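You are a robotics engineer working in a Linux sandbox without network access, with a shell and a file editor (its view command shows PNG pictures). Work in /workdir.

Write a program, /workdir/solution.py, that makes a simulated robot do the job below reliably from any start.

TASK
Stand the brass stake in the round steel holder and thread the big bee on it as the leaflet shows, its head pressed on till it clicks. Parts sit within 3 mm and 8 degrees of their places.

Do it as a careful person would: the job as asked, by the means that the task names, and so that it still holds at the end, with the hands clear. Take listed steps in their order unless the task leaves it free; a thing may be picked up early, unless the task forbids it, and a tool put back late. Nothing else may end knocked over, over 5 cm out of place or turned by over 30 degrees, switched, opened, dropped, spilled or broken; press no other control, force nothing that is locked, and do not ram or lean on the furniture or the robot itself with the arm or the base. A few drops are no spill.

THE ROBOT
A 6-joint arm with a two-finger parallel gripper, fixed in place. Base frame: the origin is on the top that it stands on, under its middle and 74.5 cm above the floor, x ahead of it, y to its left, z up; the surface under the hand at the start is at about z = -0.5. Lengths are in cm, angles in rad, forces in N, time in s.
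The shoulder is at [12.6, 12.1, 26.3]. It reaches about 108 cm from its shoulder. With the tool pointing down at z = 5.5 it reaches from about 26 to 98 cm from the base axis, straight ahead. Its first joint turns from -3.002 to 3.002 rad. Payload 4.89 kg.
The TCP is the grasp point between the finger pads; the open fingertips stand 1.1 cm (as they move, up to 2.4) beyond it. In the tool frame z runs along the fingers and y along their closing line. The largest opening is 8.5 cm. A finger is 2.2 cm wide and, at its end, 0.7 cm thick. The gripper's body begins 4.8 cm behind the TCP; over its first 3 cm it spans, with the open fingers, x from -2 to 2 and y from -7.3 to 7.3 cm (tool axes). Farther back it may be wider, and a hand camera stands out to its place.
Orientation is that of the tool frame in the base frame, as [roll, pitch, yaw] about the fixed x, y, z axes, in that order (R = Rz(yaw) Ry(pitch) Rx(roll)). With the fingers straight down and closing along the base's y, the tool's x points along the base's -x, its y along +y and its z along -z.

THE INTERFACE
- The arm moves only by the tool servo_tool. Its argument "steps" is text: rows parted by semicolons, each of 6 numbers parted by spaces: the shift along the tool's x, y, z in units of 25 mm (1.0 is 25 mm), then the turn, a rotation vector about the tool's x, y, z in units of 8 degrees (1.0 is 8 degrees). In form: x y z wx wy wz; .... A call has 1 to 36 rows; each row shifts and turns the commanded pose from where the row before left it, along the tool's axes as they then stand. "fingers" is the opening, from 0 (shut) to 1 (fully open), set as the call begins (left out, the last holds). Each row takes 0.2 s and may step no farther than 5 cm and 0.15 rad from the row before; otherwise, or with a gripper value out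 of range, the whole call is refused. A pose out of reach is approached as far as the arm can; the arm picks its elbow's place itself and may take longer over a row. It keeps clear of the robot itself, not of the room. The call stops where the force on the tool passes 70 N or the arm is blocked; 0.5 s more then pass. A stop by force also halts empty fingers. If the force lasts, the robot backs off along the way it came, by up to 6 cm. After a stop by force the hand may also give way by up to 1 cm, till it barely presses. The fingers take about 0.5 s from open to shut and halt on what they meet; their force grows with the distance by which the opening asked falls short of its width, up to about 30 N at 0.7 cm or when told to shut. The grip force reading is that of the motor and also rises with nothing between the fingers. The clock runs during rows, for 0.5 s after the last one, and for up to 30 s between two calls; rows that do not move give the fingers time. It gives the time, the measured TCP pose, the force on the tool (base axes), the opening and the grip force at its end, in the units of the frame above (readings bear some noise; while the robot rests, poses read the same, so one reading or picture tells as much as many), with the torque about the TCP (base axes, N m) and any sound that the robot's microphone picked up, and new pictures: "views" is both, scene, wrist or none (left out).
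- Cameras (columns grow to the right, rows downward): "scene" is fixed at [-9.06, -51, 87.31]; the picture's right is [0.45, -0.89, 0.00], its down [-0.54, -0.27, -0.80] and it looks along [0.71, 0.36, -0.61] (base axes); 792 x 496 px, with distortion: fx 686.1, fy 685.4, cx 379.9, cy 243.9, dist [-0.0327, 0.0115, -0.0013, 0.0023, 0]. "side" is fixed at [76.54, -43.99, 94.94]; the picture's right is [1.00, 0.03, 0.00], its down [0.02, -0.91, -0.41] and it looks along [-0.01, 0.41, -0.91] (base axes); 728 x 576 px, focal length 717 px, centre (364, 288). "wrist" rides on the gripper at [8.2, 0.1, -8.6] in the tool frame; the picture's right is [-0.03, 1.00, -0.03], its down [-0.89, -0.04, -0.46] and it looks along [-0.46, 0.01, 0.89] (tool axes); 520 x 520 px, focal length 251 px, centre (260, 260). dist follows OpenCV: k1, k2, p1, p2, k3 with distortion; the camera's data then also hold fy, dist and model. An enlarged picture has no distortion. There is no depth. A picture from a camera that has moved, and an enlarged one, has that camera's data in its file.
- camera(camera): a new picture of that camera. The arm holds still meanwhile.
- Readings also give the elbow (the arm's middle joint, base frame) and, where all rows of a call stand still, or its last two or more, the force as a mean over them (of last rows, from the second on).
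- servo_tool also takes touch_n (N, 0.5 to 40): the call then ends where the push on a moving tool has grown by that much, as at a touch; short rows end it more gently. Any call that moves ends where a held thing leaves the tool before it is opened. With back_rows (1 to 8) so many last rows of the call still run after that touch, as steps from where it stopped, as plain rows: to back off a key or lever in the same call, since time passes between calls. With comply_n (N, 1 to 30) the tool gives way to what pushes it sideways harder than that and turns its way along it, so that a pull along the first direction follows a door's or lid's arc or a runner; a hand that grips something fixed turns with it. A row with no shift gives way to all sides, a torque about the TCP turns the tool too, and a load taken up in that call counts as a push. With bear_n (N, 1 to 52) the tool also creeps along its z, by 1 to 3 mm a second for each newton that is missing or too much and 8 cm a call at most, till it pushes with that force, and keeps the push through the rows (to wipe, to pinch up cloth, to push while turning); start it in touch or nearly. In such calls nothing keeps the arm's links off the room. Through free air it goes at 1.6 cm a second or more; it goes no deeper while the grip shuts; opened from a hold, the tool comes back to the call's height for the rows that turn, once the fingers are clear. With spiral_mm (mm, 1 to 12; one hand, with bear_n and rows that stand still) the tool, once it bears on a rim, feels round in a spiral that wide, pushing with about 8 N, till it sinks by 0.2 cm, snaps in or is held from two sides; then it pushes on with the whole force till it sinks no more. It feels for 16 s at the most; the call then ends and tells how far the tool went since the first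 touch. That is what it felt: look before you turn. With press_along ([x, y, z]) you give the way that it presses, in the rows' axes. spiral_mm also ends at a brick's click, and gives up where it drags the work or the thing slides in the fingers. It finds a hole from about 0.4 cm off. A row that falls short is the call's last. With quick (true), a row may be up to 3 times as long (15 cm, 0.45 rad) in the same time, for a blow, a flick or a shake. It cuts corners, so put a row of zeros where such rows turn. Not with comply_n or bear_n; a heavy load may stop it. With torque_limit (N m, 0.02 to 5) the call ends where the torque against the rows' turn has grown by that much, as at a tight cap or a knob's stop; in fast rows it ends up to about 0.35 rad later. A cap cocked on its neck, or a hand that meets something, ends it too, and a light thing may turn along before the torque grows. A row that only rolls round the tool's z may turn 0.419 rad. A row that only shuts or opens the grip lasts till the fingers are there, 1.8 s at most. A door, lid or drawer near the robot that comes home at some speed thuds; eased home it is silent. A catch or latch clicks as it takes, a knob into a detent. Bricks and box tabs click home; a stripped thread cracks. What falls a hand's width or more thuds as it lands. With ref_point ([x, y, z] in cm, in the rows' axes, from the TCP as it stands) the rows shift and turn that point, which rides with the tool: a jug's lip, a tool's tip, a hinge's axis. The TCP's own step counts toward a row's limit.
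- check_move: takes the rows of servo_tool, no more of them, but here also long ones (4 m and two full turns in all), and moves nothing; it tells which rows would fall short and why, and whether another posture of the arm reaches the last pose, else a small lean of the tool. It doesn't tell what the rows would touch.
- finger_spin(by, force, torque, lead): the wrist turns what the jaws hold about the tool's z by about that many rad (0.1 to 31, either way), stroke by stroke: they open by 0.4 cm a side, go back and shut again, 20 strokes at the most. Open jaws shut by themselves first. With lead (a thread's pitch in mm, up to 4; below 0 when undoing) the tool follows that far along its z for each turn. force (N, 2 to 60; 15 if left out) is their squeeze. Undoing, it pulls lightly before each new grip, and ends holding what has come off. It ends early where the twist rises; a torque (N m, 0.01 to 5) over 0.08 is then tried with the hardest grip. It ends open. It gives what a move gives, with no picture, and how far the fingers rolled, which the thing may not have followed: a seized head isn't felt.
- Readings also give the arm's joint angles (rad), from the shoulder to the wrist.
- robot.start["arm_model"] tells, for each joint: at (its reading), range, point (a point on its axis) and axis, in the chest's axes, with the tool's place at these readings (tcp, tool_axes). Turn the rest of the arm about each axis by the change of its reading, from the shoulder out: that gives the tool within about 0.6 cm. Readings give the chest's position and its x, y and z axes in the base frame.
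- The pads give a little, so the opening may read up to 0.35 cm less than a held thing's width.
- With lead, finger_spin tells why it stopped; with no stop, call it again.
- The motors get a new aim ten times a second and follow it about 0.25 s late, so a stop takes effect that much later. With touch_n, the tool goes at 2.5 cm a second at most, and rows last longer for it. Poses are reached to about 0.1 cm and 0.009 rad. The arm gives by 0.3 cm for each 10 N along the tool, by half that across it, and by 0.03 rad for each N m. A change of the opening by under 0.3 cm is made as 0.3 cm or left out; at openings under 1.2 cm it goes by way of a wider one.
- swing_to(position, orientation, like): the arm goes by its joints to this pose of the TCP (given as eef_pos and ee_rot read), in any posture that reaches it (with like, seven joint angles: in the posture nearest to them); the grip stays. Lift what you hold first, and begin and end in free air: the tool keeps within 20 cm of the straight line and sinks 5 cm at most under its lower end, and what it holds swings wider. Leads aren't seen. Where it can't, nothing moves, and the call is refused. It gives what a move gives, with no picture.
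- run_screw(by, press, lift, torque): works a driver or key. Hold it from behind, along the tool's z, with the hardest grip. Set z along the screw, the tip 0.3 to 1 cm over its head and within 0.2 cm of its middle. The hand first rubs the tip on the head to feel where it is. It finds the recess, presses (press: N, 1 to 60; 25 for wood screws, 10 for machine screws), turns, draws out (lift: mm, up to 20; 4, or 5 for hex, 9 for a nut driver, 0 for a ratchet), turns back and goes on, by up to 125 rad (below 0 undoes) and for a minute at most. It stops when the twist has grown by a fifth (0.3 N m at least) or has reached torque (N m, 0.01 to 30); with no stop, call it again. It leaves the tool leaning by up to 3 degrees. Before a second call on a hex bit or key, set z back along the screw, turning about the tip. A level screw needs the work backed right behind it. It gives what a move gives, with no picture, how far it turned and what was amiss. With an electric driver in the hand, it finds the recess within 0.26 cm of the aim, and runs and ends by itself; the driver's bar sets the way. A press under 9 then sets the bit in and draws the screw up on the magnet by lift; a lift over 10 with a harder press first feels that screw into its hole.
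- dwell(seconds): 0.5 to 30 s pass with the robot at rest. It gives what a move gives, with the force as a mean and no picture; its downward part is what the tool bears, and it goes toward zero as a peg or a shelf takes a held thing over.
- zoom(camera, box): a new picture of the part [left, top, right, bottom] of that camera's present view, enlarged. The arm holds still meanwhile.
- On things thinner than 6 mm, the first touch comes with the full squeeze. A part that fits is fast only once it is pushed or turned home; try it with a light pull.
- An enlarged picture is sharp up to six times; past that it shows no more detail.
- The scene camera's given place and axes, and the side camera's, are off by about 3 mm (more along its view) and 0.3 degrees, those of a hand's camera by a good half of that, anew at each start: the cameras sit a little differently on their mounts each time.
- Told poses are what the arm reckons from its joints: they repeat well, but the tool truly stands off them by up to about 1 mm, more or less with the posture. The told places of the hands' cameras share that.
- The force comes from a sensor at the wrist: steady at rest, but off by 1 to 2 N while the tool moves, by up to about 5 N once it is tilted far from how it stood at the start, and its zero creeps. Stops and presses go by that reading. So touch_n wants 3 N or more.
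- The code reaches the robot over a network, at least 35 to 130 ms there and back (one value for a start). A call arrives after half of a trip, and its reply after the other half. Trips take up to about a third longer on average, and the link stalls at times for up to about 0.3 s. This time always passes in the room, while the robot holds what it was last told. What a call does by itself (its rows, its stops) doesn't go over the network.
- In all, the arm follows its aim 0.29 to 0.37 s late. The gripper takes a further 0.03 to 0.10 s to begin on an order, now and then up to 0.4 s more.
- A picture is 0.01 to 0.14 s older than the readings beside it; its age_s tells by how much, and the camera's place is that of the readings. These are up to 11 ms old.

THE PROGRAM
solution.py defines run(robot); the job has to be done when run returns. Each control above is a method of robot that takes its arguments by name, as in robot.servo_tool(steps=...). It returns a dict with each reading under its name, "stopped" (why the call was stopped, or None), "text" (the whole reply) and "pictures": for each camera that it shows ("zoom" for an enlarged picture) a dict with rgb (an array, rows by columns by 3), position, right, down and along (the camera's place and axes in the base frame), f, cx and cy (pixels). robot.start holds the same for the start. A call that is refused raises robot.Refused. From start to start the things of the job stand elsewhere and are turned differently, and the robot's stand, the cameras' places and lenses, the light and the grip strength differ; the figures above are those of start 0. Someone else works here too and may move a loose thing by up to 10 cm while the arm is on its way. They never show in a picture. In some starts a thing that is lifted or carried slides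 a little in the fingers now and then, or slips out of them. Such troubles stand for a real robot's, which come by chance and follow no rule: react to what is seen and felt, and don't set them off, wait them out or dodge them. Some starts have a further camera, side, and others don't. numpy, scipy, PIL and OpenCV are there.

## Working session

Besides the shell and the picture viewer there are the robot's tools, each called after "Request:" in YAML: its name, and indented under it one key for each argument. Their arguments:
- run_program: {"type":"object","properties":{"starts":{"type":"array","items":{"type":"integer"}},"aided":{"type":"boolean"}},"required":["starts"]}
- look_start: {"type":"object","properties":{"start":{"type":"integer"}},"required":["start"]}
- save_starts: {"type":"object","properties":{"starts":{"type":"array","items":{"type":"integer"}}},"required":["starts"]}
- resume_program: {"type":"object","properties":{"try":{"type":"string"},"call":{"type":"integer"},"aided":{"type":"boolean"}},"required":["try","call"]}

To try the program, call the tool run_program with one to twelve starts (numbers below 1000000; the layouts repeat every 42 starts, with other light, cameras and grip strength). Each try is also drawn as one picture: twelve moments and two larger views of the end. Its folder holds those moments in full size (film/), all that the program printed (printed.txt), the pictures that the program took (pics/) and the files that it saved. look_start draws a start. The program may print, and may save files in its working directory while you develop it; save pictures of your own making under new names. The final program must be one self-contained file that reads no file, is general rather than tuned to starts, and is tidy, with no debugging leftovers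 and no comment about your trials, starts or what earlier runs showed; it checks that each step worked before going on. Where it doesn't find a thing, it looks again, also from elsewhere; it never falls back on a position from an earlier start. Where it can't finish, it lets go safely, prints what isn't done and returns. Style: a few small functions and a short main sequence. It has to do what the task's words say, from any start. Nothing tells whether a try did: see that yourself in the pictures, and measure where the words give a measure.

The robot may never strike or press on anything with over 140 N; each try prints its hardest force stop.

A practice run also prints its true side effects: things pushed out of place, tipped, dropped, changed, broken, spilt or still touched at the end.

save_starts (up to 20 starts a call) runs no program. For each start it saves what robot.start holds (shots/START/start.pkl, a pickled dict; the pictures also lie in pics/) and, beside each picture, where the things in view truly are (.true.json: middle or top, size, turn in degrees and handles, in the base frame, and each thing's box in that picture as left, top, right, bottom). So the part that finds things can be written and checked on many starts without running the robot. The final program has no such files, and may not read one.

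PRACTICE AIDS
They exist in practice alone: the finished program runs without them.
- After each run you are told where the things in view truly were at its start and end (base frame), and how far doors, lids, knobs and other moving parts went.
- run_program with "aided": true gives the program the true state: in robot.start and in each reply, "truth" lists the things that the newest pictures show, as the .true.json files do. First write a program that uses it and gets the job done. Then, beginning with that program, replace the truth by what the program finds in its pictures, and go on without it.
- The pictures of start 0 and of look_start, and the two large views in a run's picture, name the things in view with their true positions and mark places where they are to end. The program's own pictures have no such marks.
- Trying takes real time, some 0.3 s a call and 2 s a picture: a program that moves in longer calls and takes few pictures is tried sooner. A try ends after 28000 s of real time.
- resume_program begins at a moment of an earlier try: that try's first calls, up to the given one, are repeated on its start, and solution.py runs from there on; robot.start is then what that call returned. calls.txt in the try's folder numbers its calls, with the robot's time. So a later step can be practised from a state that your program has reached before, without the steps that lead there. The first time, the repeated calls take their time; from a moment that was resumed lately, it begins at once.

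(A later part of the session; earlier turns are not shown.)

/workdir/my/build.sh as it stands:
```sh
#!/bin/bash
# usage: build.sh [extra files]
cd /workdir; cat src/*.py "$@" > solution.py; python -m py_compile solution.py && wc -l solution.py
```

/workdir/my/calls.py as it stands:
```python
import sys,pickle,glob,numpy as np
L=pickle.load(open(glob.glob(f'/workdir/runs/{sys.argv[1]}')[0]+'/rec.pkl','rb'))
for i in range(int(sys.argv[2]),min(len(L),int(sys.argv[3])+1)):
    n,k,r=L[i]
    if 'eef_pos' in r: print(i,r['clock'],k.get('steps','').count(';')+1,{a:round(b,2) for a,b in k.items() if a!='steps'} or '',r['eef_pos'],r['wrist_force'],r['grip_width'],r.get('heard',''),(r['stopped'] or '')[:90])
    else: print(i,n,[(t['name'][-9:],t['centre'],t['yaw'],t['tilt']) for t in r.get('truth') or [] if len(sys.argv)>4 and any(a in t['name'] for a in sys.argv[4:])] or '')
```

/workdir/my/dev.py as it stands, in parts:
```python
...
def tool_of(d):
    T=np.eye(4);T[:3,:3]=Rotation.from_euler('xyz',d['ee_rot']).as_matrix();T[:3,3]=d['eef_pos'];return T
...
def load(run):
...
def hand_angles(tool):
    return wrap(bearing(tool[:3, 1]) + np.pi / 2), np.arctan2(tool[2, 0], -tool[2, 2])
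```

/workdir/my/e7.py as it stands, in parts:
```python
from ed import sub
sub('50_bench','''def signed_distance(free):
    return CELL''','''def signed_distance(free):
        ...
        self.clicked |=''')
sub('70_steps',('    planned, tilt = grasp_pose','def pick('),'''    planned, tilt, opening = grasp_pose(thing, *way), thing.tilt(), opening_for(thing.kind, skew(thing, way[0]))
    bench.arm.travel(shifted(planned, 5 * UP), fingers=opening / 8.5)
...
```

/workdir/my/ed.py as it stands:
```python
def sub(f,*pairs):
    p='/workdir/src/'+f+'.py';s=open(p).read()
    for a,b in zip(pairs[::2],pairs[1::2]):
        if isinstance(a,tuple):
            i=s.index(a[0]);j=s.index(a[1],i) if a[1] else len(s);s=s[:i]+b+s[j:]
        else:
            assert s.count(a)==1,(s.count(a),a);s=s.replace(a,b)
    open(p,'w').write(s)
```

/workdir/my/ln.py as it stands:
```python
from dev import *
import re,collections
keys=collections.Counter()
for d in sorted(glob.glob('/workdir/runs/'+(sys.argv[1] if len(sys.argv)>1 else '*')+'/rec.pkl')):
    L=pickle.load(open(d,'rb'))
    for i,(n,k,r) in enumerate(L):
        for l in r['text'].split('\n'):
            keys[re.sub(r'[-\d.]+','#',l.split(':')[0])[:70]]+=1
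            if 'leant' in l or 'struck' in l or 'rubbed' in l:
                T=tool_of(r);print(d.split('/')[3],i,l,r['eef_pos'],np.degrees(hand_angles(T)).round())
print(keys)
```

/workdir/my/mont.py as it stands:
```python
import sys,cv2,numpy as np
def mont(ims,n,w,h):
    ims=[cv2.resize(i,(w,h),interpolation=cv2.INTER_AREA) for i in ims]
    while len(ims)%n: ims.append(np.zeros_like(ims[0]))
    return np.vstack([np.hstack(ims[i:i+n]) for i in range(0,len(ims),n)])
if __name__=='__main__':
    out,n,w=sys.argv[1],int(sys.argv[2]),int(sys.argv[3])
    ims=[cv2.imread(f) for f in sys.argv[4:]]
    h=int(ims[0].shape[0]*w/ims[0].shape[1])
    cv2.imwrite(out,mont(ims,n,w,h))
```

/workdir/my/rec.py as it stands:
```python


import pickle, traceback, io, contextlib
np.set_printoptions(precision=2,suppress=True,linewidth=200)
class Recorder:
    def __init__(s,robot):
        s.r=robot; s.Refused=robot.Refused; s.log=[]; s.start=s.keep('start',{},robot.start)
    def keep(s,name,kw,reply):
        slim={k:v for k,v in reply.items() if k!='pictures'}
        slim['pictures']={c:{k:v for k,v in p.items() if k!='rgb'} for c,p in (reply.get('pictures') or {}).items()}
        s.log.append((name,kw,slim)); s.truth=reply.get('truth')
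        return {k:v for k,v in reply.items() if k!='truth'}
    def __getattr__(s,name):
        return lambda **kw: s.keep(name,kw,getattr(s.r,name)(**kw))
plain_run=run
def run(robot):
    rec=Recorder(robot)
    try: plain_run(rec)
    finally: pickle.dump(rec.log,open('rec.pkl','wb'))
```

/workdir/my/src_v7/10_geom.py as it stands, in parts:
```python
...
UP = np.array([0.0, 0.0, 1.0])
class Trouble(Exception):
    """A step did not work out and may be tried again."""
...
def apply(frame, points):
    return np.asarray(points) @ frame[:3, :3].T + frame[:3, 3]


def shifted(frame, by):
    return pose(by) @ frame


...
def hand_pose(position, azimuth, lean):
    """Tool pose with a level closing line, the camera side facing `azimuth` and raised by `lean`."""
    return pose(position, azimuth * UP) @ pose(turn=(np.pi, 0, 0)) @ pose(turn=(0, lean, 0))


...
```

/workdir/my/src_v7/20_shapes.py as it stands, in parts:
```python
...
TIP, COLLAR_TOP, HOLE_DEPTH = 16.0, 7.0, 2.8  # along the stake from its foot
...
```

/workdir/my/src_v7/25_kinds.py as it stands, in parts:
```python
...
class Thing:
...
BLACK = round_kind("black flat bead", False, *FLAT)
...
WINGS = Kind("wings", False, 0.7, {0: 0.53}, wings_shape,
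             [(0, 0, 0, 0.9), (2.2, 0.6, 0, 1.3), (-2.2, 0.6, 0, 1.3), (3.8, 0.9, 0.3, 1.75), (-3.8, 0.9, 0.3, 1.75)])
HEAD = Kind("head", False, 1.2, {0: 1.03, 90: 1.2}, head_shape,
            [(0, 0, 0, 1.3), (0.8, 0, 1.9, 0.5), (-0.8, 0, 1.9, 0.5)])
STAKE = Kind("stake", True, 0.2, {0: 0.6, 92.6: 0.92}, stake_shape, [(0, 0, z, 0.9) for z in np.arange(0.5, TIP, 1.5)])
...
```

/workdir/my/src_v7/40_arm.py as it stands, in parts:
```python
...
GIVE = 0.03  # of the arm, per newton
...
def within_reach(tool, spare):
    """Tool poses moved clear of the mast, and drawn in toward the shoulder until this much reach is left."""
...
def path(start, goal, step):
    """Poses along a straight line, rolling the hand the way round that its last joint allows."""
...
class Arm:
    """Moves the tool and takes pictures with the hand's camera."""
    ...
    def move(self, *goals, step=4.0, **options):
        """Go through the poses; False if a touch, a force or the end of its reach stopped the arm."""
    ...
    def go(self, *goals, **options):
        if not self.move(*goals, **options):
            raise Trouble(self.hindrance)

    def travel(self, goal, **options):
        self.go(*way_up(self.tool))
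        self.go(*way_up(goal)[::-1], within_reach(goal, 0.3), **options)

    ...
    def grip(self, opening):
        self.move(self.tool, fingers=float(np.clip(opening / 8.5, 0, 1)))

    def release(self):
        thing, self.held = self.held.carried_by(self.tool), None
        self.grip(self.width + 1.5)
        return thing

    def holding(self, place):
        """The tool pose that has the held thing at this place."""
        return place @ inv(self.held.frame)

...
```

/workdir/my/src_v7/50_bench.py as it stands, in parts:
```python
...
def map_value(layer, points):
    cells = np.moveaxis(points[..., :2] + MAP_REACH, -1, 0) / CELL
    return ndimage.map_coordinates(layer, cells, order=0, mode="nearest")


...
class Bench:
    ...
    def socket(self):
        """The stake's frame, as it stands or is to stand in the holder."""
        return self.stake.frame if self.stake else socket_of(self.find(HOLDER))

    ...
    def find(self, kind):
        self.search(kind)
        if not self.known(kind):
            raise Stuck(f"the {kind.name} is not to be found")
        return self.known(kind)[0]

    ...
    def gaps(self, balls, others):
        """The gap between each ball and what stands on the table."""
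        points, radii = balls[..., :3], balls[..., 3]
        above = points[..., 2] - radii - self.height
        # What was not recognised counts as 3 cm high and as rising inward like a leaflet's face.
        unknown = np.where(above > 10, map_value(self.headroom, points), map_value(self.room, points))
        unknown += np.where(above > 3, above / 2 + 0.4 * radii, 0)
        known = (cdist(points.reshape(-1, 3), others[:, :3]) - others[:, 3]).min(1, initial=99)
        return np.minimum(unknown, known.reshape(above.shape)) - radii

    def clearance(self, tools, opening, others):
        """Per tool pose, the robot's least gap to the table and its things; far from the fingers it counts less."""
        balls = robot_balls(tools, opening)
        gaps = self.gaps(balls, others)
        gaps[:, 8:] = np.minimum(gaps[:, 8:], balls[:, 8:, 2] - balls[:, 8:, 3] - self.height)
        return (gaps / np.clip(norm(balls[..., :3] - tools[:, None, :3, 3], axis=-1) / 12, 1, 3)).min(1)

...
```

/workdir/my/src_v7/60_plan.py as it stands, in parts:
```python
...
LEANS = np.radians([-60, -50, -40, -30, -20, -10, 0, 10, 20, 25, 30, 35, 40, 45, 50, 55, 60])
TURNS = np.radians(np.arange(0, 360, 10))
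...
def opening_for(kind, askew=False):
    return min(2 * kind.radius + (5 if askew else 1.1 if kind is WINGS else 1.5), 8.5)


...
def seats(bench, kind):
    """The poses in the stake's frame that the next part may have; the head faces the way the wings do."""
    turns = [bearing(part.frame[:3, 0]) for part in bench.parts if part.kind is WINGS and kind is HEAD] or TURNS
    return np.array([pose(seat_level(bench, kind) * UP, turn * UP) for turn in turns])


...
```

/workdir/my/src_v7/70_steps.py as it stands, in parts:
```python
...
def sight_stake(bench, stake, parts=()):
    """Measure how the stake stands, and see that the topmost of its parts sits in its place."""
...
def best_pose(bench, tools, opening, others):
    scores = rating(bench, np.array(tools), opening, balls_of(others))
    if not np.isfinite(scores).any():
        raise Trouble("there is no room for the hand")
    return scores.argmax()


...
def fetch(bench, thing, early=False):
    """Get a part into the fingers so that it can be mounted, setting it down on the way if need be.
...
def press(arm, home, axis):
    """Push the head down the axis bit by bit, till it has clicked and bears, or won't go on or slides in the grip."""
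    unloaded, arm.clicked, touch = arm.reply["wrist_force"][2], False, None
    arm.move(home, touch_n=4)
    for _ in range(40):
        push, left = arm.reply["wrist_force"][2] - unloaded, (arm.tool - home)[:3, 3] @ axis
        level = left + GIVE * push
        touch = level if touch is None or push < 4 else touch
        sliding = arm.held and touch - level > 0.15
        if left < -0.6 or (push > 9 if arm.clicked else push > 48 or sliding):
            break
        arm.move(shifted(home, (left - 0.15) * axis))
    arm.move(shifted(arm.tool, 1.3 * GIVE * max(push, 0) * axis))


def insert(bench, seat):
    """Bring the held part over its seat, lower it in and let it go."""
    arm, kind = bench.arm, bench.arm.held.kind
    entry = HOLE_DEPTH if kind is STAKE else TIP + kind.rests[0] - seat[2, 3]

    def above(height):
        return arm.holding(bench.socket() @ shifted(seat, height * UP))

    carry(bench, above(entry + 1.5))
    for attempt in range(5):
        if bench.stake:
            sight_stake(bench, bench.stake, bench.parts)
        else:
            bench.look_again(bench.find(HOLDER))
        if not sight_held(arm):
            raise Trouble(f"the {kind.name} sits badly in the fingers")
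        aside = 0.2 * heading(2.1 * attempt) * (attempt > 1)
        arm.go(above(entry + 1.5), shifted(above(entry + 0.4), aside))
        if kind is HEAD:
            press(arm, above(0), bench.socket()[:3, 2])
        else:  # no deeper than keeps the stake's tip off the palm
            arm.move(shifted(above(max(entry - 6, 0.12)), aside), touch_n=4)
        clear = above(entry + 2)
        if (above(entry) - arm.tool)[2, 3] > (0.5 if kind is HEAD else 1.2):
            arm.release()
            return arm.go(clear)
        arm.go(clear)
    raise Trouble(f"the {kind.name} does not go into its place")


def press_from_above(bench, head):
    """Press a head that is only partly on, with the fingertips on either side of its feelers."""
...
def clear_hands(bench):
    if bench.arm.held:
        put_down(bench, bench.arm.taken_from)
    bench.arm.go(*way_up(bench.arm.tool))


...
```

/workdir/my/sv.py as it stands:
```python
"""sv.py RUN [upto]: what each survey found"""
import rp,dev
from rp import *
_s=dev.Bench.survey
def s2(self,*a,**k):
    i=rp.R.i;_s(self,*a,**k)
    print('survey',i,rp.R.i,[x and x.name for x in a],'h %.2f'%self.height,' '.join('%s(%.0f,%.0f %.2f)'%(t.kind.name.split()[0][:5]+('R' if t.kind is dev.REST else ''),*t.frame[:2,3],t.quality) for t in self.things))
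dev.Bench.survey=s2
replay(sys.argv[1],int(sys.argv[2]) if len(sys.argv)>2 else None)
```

Request:
run_program:
  starts: [113,109,123,124,125,137,139,140,141,201]
  aided: true

```text
start 113: the program ran to its end; ended at 466 s after 293 calls; force stops 0; side effects: none; picture: runs/031_start113/film.png
truly, at the start (base frame, cm): round steel holder middle [22.4, -63.0, 1.2], turned -54.0 degrees; brass stake middle [23.6, -74.8, 8.1], turned -96.0 degrees; tapered tail bead middle [11.9, -60.9, 0.5], turned -50.0 degrees; flat bead middle [1.5, -58.4, 0.1], turned 92.0 degrees; flat bead middle [12.7, -74.3, 0.1], turned -136.0 degrees; flat bead middle [16.8, -54.3, 0.1], turned 78.0 degrees; pair of large wings middle [17.6, -89.3, 0.2], turned 160.0 degrees; barrel bead middle [27.4, -84.1, 0.3], turned 57.0 degrees; bee head middle [24.1, -52.1, 0.7], turned 75.0 degrees; thumb nut middle [4.4, -50.8, 0.2], turned 53.0 degrees; wooden stake rest middle [23.5, -75.0, 1.0], turned -109.0 degrees
truly, at the end (base frame, cm): round steel holder middle [22.4, -63.0, 1.2], turned -54.0 degrees; brass stake middle [22.2, -63.2, 8.1], turned -96.0 degrees; tapered tail bead middle [22.2, -63.2, 8.1], turned -35.0 degrees; flat bead middle [22.1, -63.2, 11.8], turned 103.0 degrees; flat bead middle [22.2, -63.2, 10.8], turned -125.0 degrees; flat bead middle [22.1, -63.2, 9.7], turned 79.0 degrees; pair of large wings middle [21.3, -63.3, 13.0], turned 90.0 degrees; barrel bead middle [22.0, -63.3, 14.3], turned 48.0 degrees; bee head middle [22.0, -63.4, 16.8], turned 90.0 degrees; wooden stake rest middle [23.4, -75.0, 1.0], turned -110.0 degrees; thumb nut middle [4.4, -50.8, 0.2], turned 53.0 degrees; thumb nut middle [16.6, -46.0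, 0.2], turned -14.0 degrees; bee leaflet middle [46.1, -76.0, 12.8], turned -79.0 degrees; cutter die middle [8.9, -36.5, 2.0], turned -85.0 degrees; can strip middle [20.8, -34.3, 0.8], turned -80.0 degrees; strip rest middle [20.8, -34.3, 0.1], turned -80.0 degrees
Setback: the fingers met something on their way to the head.

start 109: the program ran to its end; ended at 390 s after 247 calls; force stops 0; side effects: none; picture: runs/031_start109/film.png
truly, at the start (base frame, cm): round steel holder middle [2.9, -78.8, 1.0], turned 72.0 degrees; brass stake middle [18.7, -81.8, 7.9], turned -112.0 degrees; tapered tail bead middle [28.5, -54.6, 0.3], turned -171.0 degrees; flat bead middle [12.6, -79.7, -0.1], turned -6.0 degrees; flat bead middle [15.5, -65.4, -0.1], turned -180.0 degrees; flat bead middle [8.3, -87.4, -0.1], turned 52.0 degrees; pair of large wings middle [3.6, -70.5, 0.0], turned 19.0 degrees; barrel bead middle [11.4, -59.9, 0.1], turned -150.0 degrees; bee head middle [13.1, -71.1, 0.5], turned 167.0 degrees; cutter leaflet middle [35.0, -27.6, 12.6], turned -86.0 degrees; can strip middle [19.8, -35.3, 0.6], turned -78.0 degrees; strip rest middle [19.8, -35.3, -0.1], turned -78.0 degrees; round punch middle [18.0, -19.3, 2.3], turned -86.0 degrees; cutter die middle [8.7, -36.5, 1.8], turned -86.0 degrees; round punch middle [13.4, -19.6, 2.3], turned -86.0 degrees; thumb nut middle [19.1, -52.7, 0.0], turned 20.0 degrees
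truly, at the end (base frame, cm): round steel holder middle [2.9, -78.8, 1.0], turned 72.0 degrees; brass stake middle [2.7, -78.6, 7.9], turned -121.0 degrees; tapered tail bead middle [2.7, -78.6, 7.9], turned -30.0 degrees; flat bead middle [2.6, -78.6, 9.5], turned -56.0 degrees; flat bead middle [2.6, -78.5, 10.6], turned 160.0 degrees; flat bead middle [2.6, -78.5, 11.6], turned 52.0 degrees; pair of large wings middle [3.4, -78.6, 12.9], turned -100.0 degrees; barrel bead middle [2.5, -78.5, 14.1], turned -150.0 degrees; bee head middle [2.5, -78.4, 16.6], turned -99.0 degrees; wooden stake rest middle [18.7, -81.5, 0.8], turned -77.0 degrees; bee leaflet middle [36.7, -78.6, 12.6], turned -87.0 degrees

start 123: the program ran to its end; ended at 358 s after 229 calls; force stops 0; side effects: none; picture: runs/031_start123/film.png
truly, at the start (base frame, cm): round steel holder middle [66.8, 17.8, 1.2], turned 61.0 degrees; brass stake middle [88.0, 23.8, 8.0], turned 41.0 degrees; tapered tail bead middle [68.6, 28.5, 0.5], turned 76.0 degrees; flat bead middle [79.1, 23.6, 0.0], turned -45.0 degrees; flat bead middle [73.0, 5.6, 0.0], turned 63.0 degrees; flat bead middle [96.0, 16.1, 0.0], turned 115.0 degrees; pair of large wings middle [81.0, 15.1, 0.1], turned -11.0 degrees; barrel bead middle [59.4, 3.9, 0.3], turned 129.0 degrees; bee head middle [89.1, 8.3, 0.7], turned 38.0 degrees; cutter leaflet middle [29.7, 38.7, 12.7], turned 4.0 degrees; thumb nut middle [55.8, 15.6, 0.2], turned 116.0 degrees; can strip middle [37.4, 24.0, 0.7], turned 2.0 degrees; strip rest middle [37.4, 24.0, 0.1], turned 2.0 degrees; cutter die middle [40.9, 15.7, 2.0], turned 5.0 degrees; bee leaflet middle [78.6, 43.2, 12.7], turned 4.0 degrees; thumb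 nut middle [53.5, 7.0, 0.2], turned 108.0 degrees
truly, at the end (base frame, cm): round steel holder middle [66.8, 17.8, 1.2], turned 61.0 degrees; brass stake middle [66.9, 17.6, 8.0], turned 31.0 degrees; tapered tail bead middle [66.9, 17.5, 8.0], turned 64.0 degrees; flat bead middle [67.0, 17.5, 9.6], turned -56.0 degrees; flat bead middle [67.0, 17.5, 10.7], turned 71.0 degrees; flat bead middle [67.0, 17.4, 11.8], turned -147.0 degrees; pair of large wings middle [67.1, 18.2, 13.0], turned -1.0 degrees; barrel bead middle [67.1, 17.4, 14.2], turned 139.0 degrees; bee head middle [67.1, 17.3, 16.9], turned 0.0 degrees; bee leaflet middle [78.6, 43.2, 12.7], turned 4.0 degrees; thumb nut middle [55.8, 15.6, 0.2], turned 116.0 degrees; thumb nut middle [53.5, 7.0, 0.2], turned 108.0 degrees; wooden stake rest middle [88.1, 23.9, 1.0], turned 9.0 degrees; cutter die middle [40.9, 15.7, 2.0], turned 5.0 degrees; can strip middle [37.4, 24.0, 0.7], turned 2.0 degrees; strip rest middle [37.4, 24.0, 0.1], turned 2.0 degrees

start 124: the program ran to its end; ended at 354 s after 233 calls; force stops 0; side effects: none; picture: runs/031_start124/film.png
truly, at the start (base frame, cm): round steel holder middle [71.0, 13.1, 1.5], turned -170.0 degrees; brass stake middle [84.9, 15.9, 8.4], turned -23.0 degrees; tapered tail bead middle [71.9, -4.7, 0.8], turned -169.0 degrees; flat bead middle [80.7, -7.6, 0.3], turned -177.0 degrees; flat bead middle [95.5, 8.9, 0.3], turned -174.0 degrees; flat bead middle [54.1, 16.8, 0.3], turned 28.0 degrees; pair of large wings middle [73.6, 2.5, 0.4], turned -1.0 degrees; barrel bead middle [87.1, 8.5, 0.6], turned 86.0 degrees; bee head middle [63.3, 0.7, 1.0], turned 126.0 degrees; thumb nut middle [56.4, -5.0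, 0.5], turned 76.0 degrees; guide plate middle [40.7, -5.0, 0.5], turned 12.0 degrees
truly, at the end (base frame, cm): round steel holder middle [71.0, 13.1, 1.5], turned -170.0 degrees; brass stake middle [71.2, 13.2, 8.4], turned -24.0 degrees; tapered tail bead middle [71.3, 13.1, 8.4], turned -145.0 degrees; flat bead middle [71.4, 13.2, 12.1], turned -157.0 degrees; flat bead middle [71.4, 13.2, 11.0], turned -169.0 degrees; flat bead middle [71.3, 13.2, 9.9], turned 12.0 degrees; pair of large wings middle [71.5, 14.1, 13.3], turned 0.0 degrees; barrel bead middle [71.5, 13.3, 14.5], turned 96.0 degrees; bee head middle [71.6, 13.2, 17.0], turned 2.0 degrees; bee leaflet middle [83.2, 31.6, 13.1], turned 6.0 degrees; wooden stake rest middle [84.9, 15.7, 1.3], turned -23.0 degrees; thumb nut middle [55.2, 5.2, 0.5], turned 133.0 degrees; thumb nut middle [56.4, -5.0, 0.5], turned 76.0 degrees; can strip middle [39.0, 15.7, 1.0], turned 7.0 degrees; strip rest middle [39.0, 15.7, 0.4], turned 7.0 degrees

start 125: the program ran to its end; ended at 527 s after 329 calls; force stops 0; side effects: none; picture: runs/031_start125/film.png
truly, at the start (base frame, cm): round steel holder middle [100.5, -16.7, 1.0], turned -147.0 degrees; brass stake middle [88.3, -11.4, 7.9], turned -2.0 degrees; tapered tail bead middle [90.7, -5.7, 0.3], turned 1.0 degrees; flat bead middle [79.7, -3.3, -0.1], turned 60.0 degrees; flat bead middle [61.7, -22.5, -0.1], turned 124.0 degrees; flat bead middle [69.1, -16.5, -0.1], turned -170.0 degrees; pair of large wings middle [66.5, -5.4, 0.0], turned -66.0 degrees; barrel bead middle [78.1, -14.0, 0.1], turned -35.0 degrees; bee head middle [75.2, -24.6, 0.5], turned 170.0 degrees; cutter leaflet middle [39.3, 22.3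, 12.6], turned -11.0 degrees; round punch middle [26.8, 8.1, 2.3], turned -11.0 degrees; round punch middle [25.9, 3.6, 2.3], turned -11.0 degrees; can strip middle [41.7, 3.1, 0.6], turned -16.0 degrees; round punch middle [25.0, -0.9, 2.3], turned -11.0 degrees; strip rest middle [41.7, 3.1, -0.1], turned -16.0 degrees; punch stand middle [24.5, -3.2, 0.1], turned -11.0 degrees
truly, at the end (base frame, cm): round steel holder middle [100.5, -16.7, 1.0], turned -147.0 degrees; brass stake middle [100.7, -16.9, 7.9], turned -12.0 degrees; tapered tail bead middle [100.7, -16.9, 7.9], turned 143.0 degrees; flat bead middle [100.8, -16.9, 9.5], turned -99.0 degrees; flat bead middle [100.8, -17.0, 10.6], turned -21.0 degrees; flat bead middle [100.8, -17.0, 11.6], turned 42.0 degrees; pair of large wings middle [101.0, -17.8, 12.8], turned -170.0 degrees; barrel bead middle [100.9, -17.1, 14.1], turned -174.0 degrees; bee head middle [100.9, -17.1, 16.6], turned -170.0 degrees; wooden stake rest middle [88.1, -11.4, 0.8], turned 33.0 degrees; bee leaflet middle [87.6, 12.0, 12.6], turned -14.0 degrees
Setback: the head slipped out of the fingers.
Setback: the head slipped out of the fingers.

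start 137: the program ran to its end; ended at 357 s after 235 calls; force stops 0; side effects: none; picture: runs/031_start137/film.png
truly, at the start (base frame, cm): round steel holder middle [28.4, -64.4, 0.8], turned -52.0 degrees; brass stake middle [32.7, -71.4, 7.7], turned -21.0 degrees; tapered tail bead middle [32.9, -54.8, 0.1], turned 51.0 degrees; flat bead middle [20.5, -62.5, -0.4], turned 49.0 degrees; flat bead middle [17.2, -70.3, -0.4], turned 170.0 degrees; flat bead middle [27.3, -51.0, -0.4], turned -141.0 degrees; pair of large wings middle [12.5, -62.2, -0.3], turned 117.0 degrees; barrel bead middle [41.7, -75.6, -0.1], turned 68.0 degrees; bee head middle [34.2, -82.9, 0.3], turned -76.0 degrees; thumb nut middle [14.6, -49.7, -0.2], turned -18.0 degrees; guide plate middle [4.8, -33.7, -0.2], turned -68.0 degrees; thumb nut middle [21.0, -46.0, -0.2], turned 51.0 degrees; cutter die middle [16.0, -30.6, 1.6], turned -85.0 degrees
truly, at the end (base frame, cm): round steel holder middle [28.4, -64.4, 0.8], turned -52.0 degrees; brass stake middle [28.6, -64.6, 7.7], turned -21.0 degrees; tapered tail bead middle [28.6, -64.6, 7.6], turned 48.0 degrees; flat bead middle [28.7, -64.7, 11.4], turned 24.0 degrees; flat bead middle [28.7, -64.6, 10.3], turned 178.0 degrees; flat bead middle [28.6, -64.6, 9.2], turned -137.0 degrees; pair of large wings middle [28.0, -64.9, 12.6], turned 101.0 degrees; barrel bead middle [28.8, -64.8, 13.8], turned 58.0 degrees; bee head middle [28.9, -64.8, 16.3], turned 101.0 degrees; wooden stake rest middle [32.8, -71.3, 0.6], turned -73.0 degrees; bee leaflet middle [53.4, -60.8, 12.3], turned -77.0 degrees; thumb nut middle [14.6, -49.7, -0.2], turned -18.0 degrees; thumb nut middle [21.0, -46.0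, -0.2], turned 51.0 degrees

start 139: the program ran to its end; ended at 354 s after 234 calls; force stops 0; side effects: none; picture: runs/031_start139/film.png
truly, at the start (base frame, cm): round steel holder middle [88.2, -19.0, 1.4], turned -99.0 degrees; brass stake middle [92.6, -4.8, 8.3], turned -39.0 degrees; tapered tail bead middle [74.9, -11.7, 0.7], turned 163.0 degrees; flat bead middle [80.9, -9.4, 0.3], turned -121.0 degrees; flat bead middle [88.0, 6.9, 0.3], turned -148.0 degrees; flat bead middle [83.4, -4.9, 0.3], turned 85.0 degrees; pair of large wings middle [62.8, 3.5, 0.4], turned -114.0 degrees; barrel bead middle [73.0, -4.7, 0.5], turned -81.0 degrees; bee head middle [61.7, -12.7, 0.9], turned -143.0 degrees; cutter leaflet middle [36.8, 26.6, 13.0], turned -6.0 degrees; can strip middle [44.9, 9.6, 1.0], turned -7.0 degrees; strip rest middle [44.9, 9.6, 0.3], turned -7.0 degrees; round punch middle [25.6, 11.4, 2.7], turned -6.0 degrees; round punch middle [25.1, 6.8, 2.7], turned -6.0 degrees; cutter die middle [40.9, -0.8, 2.2], turned -6.0 degrees; round punch middle [24.6, 2.3, 2.7], turned -6.0 degrees
truly, at the end (base frame, cm): round steel holder middle [88.2, -19.0, 1.4], turned -99.0 degrees; brass stake middle [88.1, -19.2, 8.3], turned -49.0 degrees; tapered tail bead middle [88.1, -19.1, 8.3], turned 165.0 degrees; flat bead middle [88.0, -19.3, 12.0], turned -121.0 degrees; flat bead middle [88.0, -19.2, 10.9], turned -167.0 degrees; flat bead middle [88.0, -19.2, 9.8], turned 36.0 degrees; pair of large wings middle [87.7, -20.1, 13.2], turned 160.0 degrees; barrel bead middle [87.9, -19.4, 14.5], turned -80.0 degrees; bee head middle [87.9, -19.4, 17.0], turned 161.0 degrees; wooden stake rest middle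 [92.4, -5.0, 1.2], turned -7.0 degrees; thumb nut middle [60.5, -6.4, 0.4], turned 97.0 degrees

start 140: the program ran to its end; ended at 445 s after 269 calls; force stops 0; side effects: none; picture: runs/031_start140/film.png
truly, at the start (base frame, cm): round steel holder middle [86.3, -10.9, 1.5], turned 156.0 degrees; brass stake middle [94.5, -11.6, 8.4], turned -15.0 degrees; tapered tail bead middle [77.8, -8.0, 0.8], turned -145.0 degrees; flat bead middle [67.8, -23.1, 0.3], turned 26.0 degrees; flat bead middle [79.0, 1.5, 0.3], turned -161.0 degrees; flat bead middle [69.1, -11.8, 0.3], turned -88.0 degrees; pair of large wings middle [94.3, -27.0, 0.4], turned 173.0 degrees; barrel bead middle [97.2, -2.0, 0.6], turned -152.0 degrees; bee head middle [109.6, -7.7, 1.0], turned 173.0 degrees; cutter leaflet middle [46.9, 23.3, 13.0], turned -10.0 degrees; round punch middle [34.8, 8.7, 2.8], turned -10.0 degrees; round punch middle [34.0, 4.2, 2.8], turned -10.0 degrees; can strip middle [52.1, 5.0, 1.0], turned -19.0 degrees; round punch middle [33.3, -0.4, 2.8], turned -10.0 degrees; strip rest middle [52.1, 5.0, 0.4], turned -19.0 degrees; punch stand middle [32.9, -2.6, 0.6], turned -10.0 degrees
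truly, at the end (base frame, cm): round steel holder middle [86.3, -10.9, 1.5], turned 156.0 degrees; brass stake middle [86.4, -11.1, 8.3], turned -18.0 degrees; tapered tail bead middle [86.4, -11.2, 8.3], turned -138.0 degrees; flat bead middle [86.4, -11.2, 9.9], turned 36.0 degrees; flat bead middle [86.4, -11.2, 11.0], turned -171.0 degrees; flat bead middle [86.4, -11.2, 12.1], turned -91.0 degrees; pair of large wings middle [86.7, -10.5, 13.3], turned -20.0 degrees; barrel bead middle [86.4, -11.3, 14.5], turned -61.0 degrees; bee head middle [86.5, -11.4, 17.0], turned -18.0 degrees; wooden stake rest middle [94.5, -12.0, 1.3], turned 0.0 degrees; bee leaflet middle [96.3, 14.8, 13.0], turned -8.0 degrees; thumb nut middle [64.7, -7.5, 0.5], turned 124.0 degrees; thumb nut middle [63.5, -14.9, 0.5], turned 30.0 degrees

start 141: the program ran to its end; ended at 383 s after 234 calls; force stops 0; side effects: none; picture: runs/031_start141/film.png
truly, at the start (base frame, cm): round steel holder middle [83.4, 17.2, 1.1], turned 10.0 degrees; brass stake middle [93.4, 17.9, 8.0], turned -45.0 degrees; tapered tail bead middle [71.0, 8.4, 0.4], turned -161.0 degrees; flat bead middle [98.7, 14.5, 0.0], turned -106.0 degrees; flat bead middle [72.0, 13.2, 0.0], turned 149.0 degrees; flat bead middle [87.7, 1.7, 0.0], turned -30.0 degrees; pair of large wings middle [65.4, 24.8, 0.0], turned -170.0 degrees; barrel bead middle [98.7, 4.9, 0.2], turned -31.0 degrees; bee head middle [89.5, 9.1, 0.6], turned 33.0 degrees; cutter die middle [47.7, 10.7, 1.9], turned 6.0 degrees; guide plate middle [46.5, 1.6, 0.1], turned 4.0 degrees; thumb nut middle [62.9, 1.0, 0.1], turned 80.0 degrees; can strip middle [47.6, 20.4, 0.6], turned -3.0 degrees; strip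 rest middle [47.6, 20.4, 0.0], turned -3.0 degrees; round punch middle [29.9, 6.8, 2.4], turned 1.0 degrees; round punch middle [30.0, 2.2, 2.4], turned 1.0 degrees
truly, at the end (base frame, cm): round steel holder middle [83.4, 17.2, 1.1], turned 10.0 degrees; brass stake middle [83.5, 17.0, 8.0], turned -46.0 degrees; tapered tail bead middle [83.5, 16.9, 8.0], turned 144.0 degrees; flat bead middle [83.5, 16.9, 9.5], turned 123.0 degrees; flat bead middle [83.5, 16.9, 10.6], turned 148.0 degrees; flat bead middle [83.5, 16.8, 11.7], turned -21.0 degrees; pair of large wings middle [83.5, 15.9, 12.9], turned 180.0 degrees; barrel bead middle [83.5, 16.7, 14.2], turned 99.0 degrees; bee head middle [83.5, 16.6, 16.6], turned -180.0 degrees; wooden stake rest middle [93.3, 18.0, 0.9], turned 5.0 degrees; thumb nut middle [66.8, 18.8, 0.1], turned 44.0 degrees; bee leaflet middle [84.7, 38.3, 12.7], turned 1.0 degrees; thumb nut middle [62.9, 1.0, 0.1], turned 80.0 degrees

start 201: the program ran to its end; ended at 476 s after 286 calls; force stops 0; side effects: none; picture: runs/031_start201/film.png
truly, at the start (base frame, cm): round steel holder middle [18.7, -75.6, 1.5], turned -79.0 degrees; brass stake middle [21.9, -91.2, 8.4], turned -71.0 degrees; tapered tail bead middle [5.5, -72.2, 0.8], turned -135.0 degrees; flat bead middle [17.2, -66.1, 0.4], turned -58.0 degrees; flat bead middle [5.9, -83.4, 0.4], turned -169.0 degrees; flat bead middle [22.7, -100.2, 0.4], turned 17.0 degrees; pair of large wings middle [-2.2, -65.9, 0.4], turned 61.0 degrees; barrel bead middle [25.3, -63.9, 0.6], turned -93.0 degrees; bee head middle [1.0, -86.6, 1.0], turned -25.0 degrees; guide plate middle [1.0, -47.4, 0.5], turned -92.0 degrees; thumb nut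 middle [8.8, -62.8, 0.5], turned 5.0 degrees; cutter die middle [10.1, -45.1, 2.3], turned -86.0 degrees; thumb nut middle [18.7, -60.9, 0.5], turned 4.0 degrees; round punch middle [-2.3, -30.7, 2.8], turned -83.0 degrees; round punch middle [-6.9, -31.3, 2.8], turned -83.0 degrees; round punch middle [2.3, -30.1, 2.8], turned -83.0 degrees
truly, at the end (base frame, cm): round steel holder middle [18.7, -75.6, 1.5], turned -79.0 degrees; brass stake middle [18.5, -75.5, 8.4], turned -69.0 degrees; tapered tail bead middle [18.5, -75.5, 8.4], turned -123.0 degrees; flat bead middle [18.4, -75.5, 12.1], turned -59.0 degrees; flat bead middle [18.4, -75.5, 11.0], turned -166.0 degrees; flat bead middle [18.5, -75.5, 9.9], turned -134.0 degrees; pair of large wings middle [19.2, -75.5, 13.3], turned -92.0 degrees; barrel bead middle [18.3, -75.4, 14.6], turned -104.0 degrees; bee head middle [18.2, -75.4, 17.0], turned -93.0 degrees; wooden stake rest middle [21.8, -91.3, 1.3], turned -73.0 degrees; thumb nut middle [8.8, -62.8, 0.5], turned 5.0 degrees; bee leaflet middle [38.4, -87.6, 13.1], turned -92.0 degrees; thumb nut middle [18.7, -60.9, 0.5], turned 4.0 degrees; cutter die middle [10.1, -45.1, 2.3], turned -86.0 degrees; guide plate middle [1.0, -47.4, 0.5], turned -92.0 degrees
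```

```bash
cd /workdir/my; python ln.py '031*' | head -5 | cut -c1-200; cat pr.py; python - <<'E'
from dev import *
L=pickle.load(open('/workdir/runs/031_start123/rec.pkl','rb'))
for i,(n,k,r) in list(enumerate(L))[-32:]:
    h=[(t['centre'],t['tilt']) for t in r.get('truth') or [] if t['name'] in('bee head','brass stake')] if n=='zoom' else ''
    print(i,n,{a:b for a,b in k.items() if a in('touch_n','fingers')},r['eef_pos'],r['wrist_force'],r['grip_width'],r.get('heard'),h,np.degrees(hand_angles(tool_of(r))).round())
E
python calls.py 031_start113 38 48 | cut -c1-150
```

```text
Counter({'clock': 1725, 'eef_pos': 1725, 'ee_rot': 1725, 'wrist_force': 1725, 'moment': 1725, 'grip_width': 1725, 'grasp_force': 1725, 'joint angles': 1725, 'elbow': 1725, 'chest position': 1725, 'che
from dev import *
for d in sorted(glob.glob('/workdir/runs/'+sys.argv[1])):
    try: L=pickle.load(open(d+'/rec.pkl','rb'))
    except Exception: continue
    sn=[i for i,(n,k,r) in enumerate(L) if 'snap' in str(r.get('heard'))]
    if not sn: continue
    g=[i for i,(n,k,r) in enumerate(L[:sn[-1]]) if k.get('fingers')==0][-1];out=[];on=False
    for i in range(g,len(L)):
        n,k,r=L[i]
        if n!='servo_tool': continue
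        if 'touch_n' in k: on=True;z=L[i-1][2]['eef_pos'][2];f=L[i-1][2]['wrist_force'][2];out.append('|g%.0f'%r['grasp_force'])
        if 'fingers' in k: on=False
        if on: out.append('%.0f:%.0f%s'%(100*(z-r['eef_pos'][2]),r['wrist_force'][2]-f,'*' if r.get('heard') else ''))
    print(d[14:17],d[23:].rjust(5),*out)
38 51.6 17 {'touch_n': 4} [5.98, -67.53, 1.98] [0.0, -0.5, 1.6] 2.01  stopped in row 10: the force on the tool changed by as much as was asked; the co
39 59.8 11  [6.05, -67.43, 31.0] [-0.8, 0.1, -0.5] 2.01  
40 64.8 21 {'fingers': 0.46} [24.79, -52.27, 7.23] [-1.1, -1.7, 2.0] 3.91  
41 zoom 
42 66.2 2  [24.55, -52.24, 5.85] [-1.0, -1.3, 2.8] 3.91  
43 67.7 2 {'touch_n': 5} [24.52, -52.18, 4.73] [-1.0, -1.5, 1.8] 3.91  stopped in row 1: the force on the tool changed by as much as was asked; the co
44 70.0 8  [24.68, -52.27, 31.05] [-1.1, -1.5, 2.0] 3.91  
45 71.7 5  [24.68, -52.27, 31.03] [-0.9, -1.7, 1.9] 3.91  
46 76.4 20 {'fingers': 1.0} [7.67, -45.38, 30.98] [0.7, -0.1, -0.3] 8.47  
47 zoom 
48 zoom Traceback (most recent call last):
  File "<stdin>", line 5, in <module>
KeyError: 'eef_pos'
```

```bash
cd /workdir/my; python pr.py '03[01]*'; python - <<'E'
from dev import *
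L=pickle.load(open('/workdir/runs/031_start123/rec.pkl','rb'))
for i,(n,k,r) in list(enumerate(L))[-26:]:
    if n=='zoom': print(i,[(t['centre'],t['tilt'],t['foot_top_z']) for t in r.get('truth') or [] if t['name'] in('bee head','brass stake','barrel bead')])
    else: print(i,{a:b for a,b in k.items() if a in('touch_n','fingers')},r['eef_pos'],r['wrist_force'],r['grip_width'],r.get('heard'),np.degrees(hand_angles(tool_of(r))).round())
E
```

```text
030   112 |g27 52:2 59:4 59:5 64:7 71:9 79:11 85:13 88:15 109:13 108:3 |g0 206:0 207:2 210:6 212:9 214:12 220:13 225:15 271:8* 274:11 269:2
030   113 |g42 83:-1 90:-0 90:3 91:7 93:8 98:10 136:5* 145:5 147:9 147:2
030   114 |g27 68:2 71:5 78:6 80:8 84:10 96:11 98:12 114:13 126:13 125:3 |g0 215:-1 217:3 218:4 219:6 220:8 226:12 231:14 257:7* 280:8 284:12 279:3
030   115 |g41 56:2 58:4 63:5 68:7 73:9 84:10 89:12 96:15 140:9* 143:13 143:3
030   116 |g35 75:0 79:4 83:6 90:6 92:8 102:10 134:6* 152:6 153:9 150:3
030   117 |g29 54:1 58:3 63:5 67:7 68:9 72:11 84:11 101:12 98:3 |g0 209:1 209:2 210:5 212:7 214:11 214:12 218:14 223:16 227:18 270:14* 269:5
030   118 |g35 77:-2 65:2 71:4 84:6 86:7 92:8 129:6* 140:6 146:8 147:9 147:12 146:4
030   119 |g42 77:-1 87:-1 89:2 91:4 92:9 118:7 134:7* 143:8 143:10 142:4
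030   120 |g23 81:-1 68:3 72:4 79:6 86:7 94:10 102:12 146:6* 150:7 151:10 150:3
030   121 |g43 84:-1 90:-0 89:4 92:5 93:7 100:10 141:6* 146:7 148:10 147:2
030   122 |g38 77:-1 88:-1 90:2 91:6 94:7 120:6* 136:6 143:8 146:11 145:3
030   132 |g41 78:-2 89:-1 93:2 93:5 98:7 99:8 127:6* 149:5 150:8 150:10 150:4
031   109 |g36 57:1 59:4 63:6 68:8 70:10 73:11 81:12 84:14 88:16 93:18 143:12* 145:4
031   113 |g42 80:-1 86:0 89:2 89:6 90:8 98:10 137:6* 147:7 148:9 149:13 147:1
031   123 |g31 82:-1 71:4 75:6 80:7 91:8 98:10 115:6 131:3*
031   124 |g37 50:1 58:3 63:4 71:6 80:7 87:9 92:10 135:6* 139:10 138:1
031   125 |g37 106:-0 108:1 119:3 123:5 128:6 131:8 142:9 144:11 147:12 150:13 202:8* 202:11 201:6
031   137 |g27 55:-0 59:2 63:4 67:7 80:7 85:9 91:11 128:5* 137:7 138:9 138:3
031   139 |g40 59:1 58:2 67:5 70:7 70:9 81:10 86:12 90:14 94:16 144:10* 143:3
031   140 |g36 64:1 68:3 75:5 77:7 80:9 85:11 96:12 96:14 100:16 104:18 163:9* 167:13 167:4
031   141 |g36 88:-1 92:0 97:2 96:6 99:8 104:9 132:6* 153:7 154:8 154:11 154:4
031   201 |g23 71:1 74:4 78:5 80:8 83:10 88:11 97:12 108:13 119:13 118:6 |g0 212:1 214:4 216:6 217:8 217:11 223:13 226:15 231:17 279:10* 277:5
204 {} [66.07, 0.0, 5.79] [0.2, -0.1, 1.0] 3.89 None [114.   0.]
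205 {'touch_n': 5} [66.01, -0.02, 2.19] [0.3, 0.0, 0.9] 3.89 None [114.   0.]
206 {'fingers': 0.0} [66.01, -0.01, 2.19] [0.3, -0.2, 1.3] 2.38 None [114.  -0.]
207 {} [66.0, -0.12, 5.74] [0.3, 0.1, 0.3] 2.38 None [114.  -0.]
208 {} [67.13, 17.18, 20.35] [0.1, -0.1, 0.6] 2.38 None [-151.   -0.]
209 {} [71.64, 13.36, 21.72] [0.0, 0.3, 0.8] 2.38 None [-151.   -0.]
210 [([66.9, 17.6, 8.0], 2, [0.0, 16.1]), ([67.1, 17.4, 14.2], 2, [13.3, 15.1]), ([71.6, 13.4, 20.7], 1, [19.0, 22.4])]
211 {} [66.18, 22.87, 21.97] [0.0, -0.2, 0.6] 2.38 None [-151.   -0.]
212 [([66.9, 17.6, 8.0], 2, [0.0, 16.1]), ([67.1, 17.4, 14.2], 2, [13.3, 15.1]), ([66.2, 22.9, 21.0], 1, [19.2, 22.7])]
213 [([66.9, 17.6, 8.0], 2, [0.0, 16.1]), ([67.1, 17.4, 14.2], 2, [13.3, 15.1]), ([66.2, 22.9, 21.0], 1, [19.2, 22.7])]
214 {} [67.15, 17.24, 19.2] [-0.1, 0.3, 0.8] 2.38 None [-150.    0.]
215 {'touch_n': 4} [67.17, 17.34, 18.38] [0.1, 0.4, 0.0] 2.38 None [-150.    0.]
216 {} [67.12, 17.29, 18.49] [0.0, 0.3, 4.3] 2.38 None [-150.    0.]
217 {} [67.17, 17.29, 18.45] [0.1, 0.0, 6.3] 2.38 None [-150.   -0.]
218 {} [67.13, 17.25, 18.4] [-0.4, 0.3, 8.2] 2.38 None [-150.   -0.]
219 {} [67.1, 17.32, 18.29] [0.3, -0.1, 9.2] 2.38 None [-150.    0.]
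220 {} [67.14, 17.27, 18.22] [0.0, 0.4, 11.0] 2.38 None [-150.   -0.]
221 {} [67.11, 17.29, 18.05] [0.7, 0.4, 7.2] 2.38 None [-150.   -0.]
222 {} [67.1, 17.29, 17.89] [-0.1, 0.2, 3.6] 2.38 snap [-150.    0.]
223 {'fingers': 0.45647058823529413} [67.11, 17.3, 17.78] [0.0, 0.2, 1.2] 3.89 None [-150.    0.]
224 {} [67.09, 17.3, 20.81] [0.2, 0.6, 0.4] 3.89 None [-150.    0.]
225 {} [71.62, 13.38, 22.12] [-0.2, 0.2, 0.7] 3.89 None [-150.    0.]
226 [([66.9, 17.6, 8.0], 2, [0.0, 16.1]), ([67.1, 17.4, 14.2], 2, [13.3, 15.1]), ([67.1, 17.3, 16.9], 1, [15.1, 18.6])]
227 {} [66.04, 23.08, 22.5] [0.2, -0.1, 0.9] 3.89 None [-150.    0.]
228 [([66.9, 17.6, 8.0], 2, [0.0, 16.1]), ([67.1, 17.4, 14.2], 2, [13.3, 15.1]), ([67.1, 17.3, 16.9], 1, [15.1, 18.6])]
229 {} [66.06, 23.07, 31.01] [-0.1, 0.0, 0.1] 3.89 None [-150.    0.]
```

```bash
cd /workdir/my; cat > e8.py <<'E'
from ed import sub
sub('50_bench',('        unknown = np.where(above > 10','    def clearance('),'''        slope = np.where(above > 3, above / 2 + 0.4 * radii, 0)
        unknown, inlet = (map_value(layer, points) + slope for layer in (self.room, self.headroom))
        # The fingers may enter an inlet freely, the hand if it must, and the arm not at all.
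        inlet = np.maximum(inlet, np.select([above < 3, above < 10], [np.inf, radii + 0.1], -np.inf))
        known = (cdist(points.reshape(-1, 3), others[:, :3]) - others[:, 3]).min(1, initial=99)
        return np.min([unknown, inlet, known.reshape(above.shape)], axis=0) - radii

''')
sub('70_steps',('        if left < -0.6 or','def insert('),'''        clicked = arm.clicked
        enough = left < -1.2 or (push > 9 if clicked else push > 48 or sliding)
        arm.move(shifted(home, (left + (1.3 * GIVE * max(push, 0) if enough else -0.15)) * axis))
        if enough and arm.clicked == clicked:
            return


''')
E
python e8.py; sed -n '/^def press(/,/^def insert/p' ../src/70_steps.py
```

```text
def press(arm, home, axis):
    """Push the head down the axis bit by bit, till it has clicked and bears, or won't go on or slides in the grip."""
    unloaded, arm.clicked, touch = arm.reply["wrist_force"][2], False, None
    arm.move(home, touch_n=4)
    for _ in range(40):
        push, left = arm.reply["wrist_force"][2] - unloaded, (arm.tool - home)[:3, 3] @ axis
        level = left + GIVE * push
        touch = level if touch is None or push < 4 else touch
        sliding = arm.held and touch - level > 0.15
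        clicked = arm.clicked
        enough = left < -1.2 or (push > 9 if clicked else push > 48 or sliding)
        arm.move(shifted(home, (left + (1.3 * GIVE * max(push, 0) if enough else -0.15)) * axis))
        if enough and arm.clicked == clicked:
            return


def insert(bench, seat):
```

```bash
cd /workdir/my; cat > e9.py <<'E'
from ed import sub
sub('40_arm','''                name, self.held = self.held.kind.name, None
                raise Trouble(f"the {name} slipped out of the fingers")
''','''                raise Trouble(f"the {self.release().kind.name} slipped out of the fingers")
''','self.grip(self.width + 1.5)','self.grip(max(self.width, 2 * thing.kind.radius) + 1.5)')
sub('70_steps',('        if kind is HEAD:\n            press(','    raise Trouble(f"the {kind.name} does not go'),'''        mouth, clear = above(entry), above(entry + 2)
        with suppress(Trouble):  # if it slips now, it may well fall into place
            if kind is HEAD:
                press(arm, above(0), bench.socket()[:3, 2])
            else:  # no deeper than keeps the stake's tip off the palm
                arm.move(shifted(above(max(entry - 6, 0.12)), aside), touch_n=4)
        if arm.held and (mouth - arm.tool)[2, 3] > (0.5 if kind is HEAD else 1.2):
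            arm.release()
        arm.go(clear)
        if not arm.held:
            return
''',('def mount(','def clear_hands('),'''def confirm(bench, part):
    """See that a part sits in its place, if need be from another side, and count it in."""
    arm, stake = bench.arm, bench.stake or Thing(STAKE, bench.socket())
    parts = [] if part.kind is STAKE else bench.parts + [part]
    bench.mishaps.append(arm.tool)
    try:
        sight_stake(bench, stake, parts)
    except Trouble:
        views = [hand_pose(apply(stake.frame, (TIP + 5) * UP), turn, lean) for turn in TURNS for lean in LEANS]
        arm.travel(views[best_pose(bench, views, arm.width, bench.things)])
        sight_stake(bench, stake, parts)
    bench.stake, bench.parts = stake, parts


def mount(bench, kind):
    """Fetch the next part, put it in its place and see that it sits there."""
    fetch(bench, bench.find(kind))
    options = seats(bench, kind)
    tools = bench.arm.holding(bench.socket() @ options)
    part = Thing(kind, options[best_pose(bench, tools, opening_for(kind), bench.things)])
    insert(bench, part.frame)
    if kind is HEAD and not bench.arm.clicked:
        press_from_above(bench, part)
    confirm(bench, part)


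''')
E
python e9.py; SRC=/workdir/my/src_v6 python sv.py 030_start120 165; cat slips.py; python slips.py | tail -50
```

```text
survey 4 41 [] h -0.50 thumb(9,-60 0.73) yello(29,-72 0.93) barre(18,-69 0.82) black(7,-80 0.77) thumb(23,-60 0.69) tail(9,-72 0.59) holde(21,-78 0.93) stakeR(27,-87 0.81) stake(27,-87 0.85) yello(25,-93 0.93) wings(18,-95 0.83) head(10,-89 0.90)
Setback: the fingers missed the yellow flat bead.
survey 111 158 ['yellow flat bead'] h -0.11 thumb(9,-60 0.64) head(16,-58 0.66) yello(26,-65 0.93) barre(18,-69 0.88) black(7,-80 0.76) thumb(23,-60 0.66) holde(21,-78 0.78) stakeR(27,-87 0.88) yello(25,-93 0.93) wings(18,-95 0.82)
replay ended 166 servo_tool
import sys,pickle,glob,numpy as np
for d in sorted(glob.glob('/workdir/runs/'+sys.argv[1])):
    try: L=pickle.load(open(d+'/rec.pkl','rb'))
    except Exception: continue
    shut=False;prev=None;n=0
    for i,(nm,k,r) in enumerate(L):
        if nm!='servo_tool': continue
        if 'fingers' in k:
            shut=k['fingers']==0
            if shut: g=(i,r);n+=1
        elif shut and prev['grip_width']>0.15 and r['grip_width']<0.5*prev['grip_width']:
            print(d[14:],'grasp#',n,'call',i,'(+%d)'%(i-g[0]),'w',prev['grip_width'],'t+%.1f'%(r['clock']-g[1]['clock']),'dt %.1f'%(r['clock']-prev['clock']),'from',prev['eef_pos'],'at',r['eef_pos'],'rows',k['steps'].count(';')+1,(r['stopped'] or '')[:40],r.get('heard'))
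        prev=rTraceback (most recent call last):
  File "/workdir/my/slips.py", line 2, in <module>
    for d in sorted(glob.glob('/workdir/runs/'+sys.argv[1])):
                                               ~~~~~~~~^^^
IndexError: list index out of range
```

```bash
cd /workdir; python - <<'E'
import sys;sys.path.insert(0,'my')
from ed import sub
sub('70_steps','mouth, clear = above(entry), above(entry + 2)','mouth, clear = above(entry), within_reach(above(entry + 2), 0.15)')
E
cat > my/fake.py <<'E'


_note=Arm.note;_move=Arm.move;_ss=sight_stake;import sys
def move2(self,*g,**o):
    self.fake=bool(o.get('touch_n')==4 and self.held and self.held.kind in (BLACK,WINGS) and self.tool[2,3]>12)
    return _move(self,*g,**o)
def note2(self,r):
    _note(self,r)
    if getattr(self,'fake',0): self.width=0.4;print('fake slip')
def ss2(bench,stake,parts=()):
    if sys._getframe(1).f_code.co_name=='confirm' and getattr(bench,'n',-1)!=len(parts):
        bench.n=len(parts);raise Trouble('fake')
    return _ss(bench,stake,parts)
Arm.move=move2;Arm.note=note2;sight_stake=ss2
E
my/build.sh my/fake.py my/rec.py
```

```text
1325 solution.py
```

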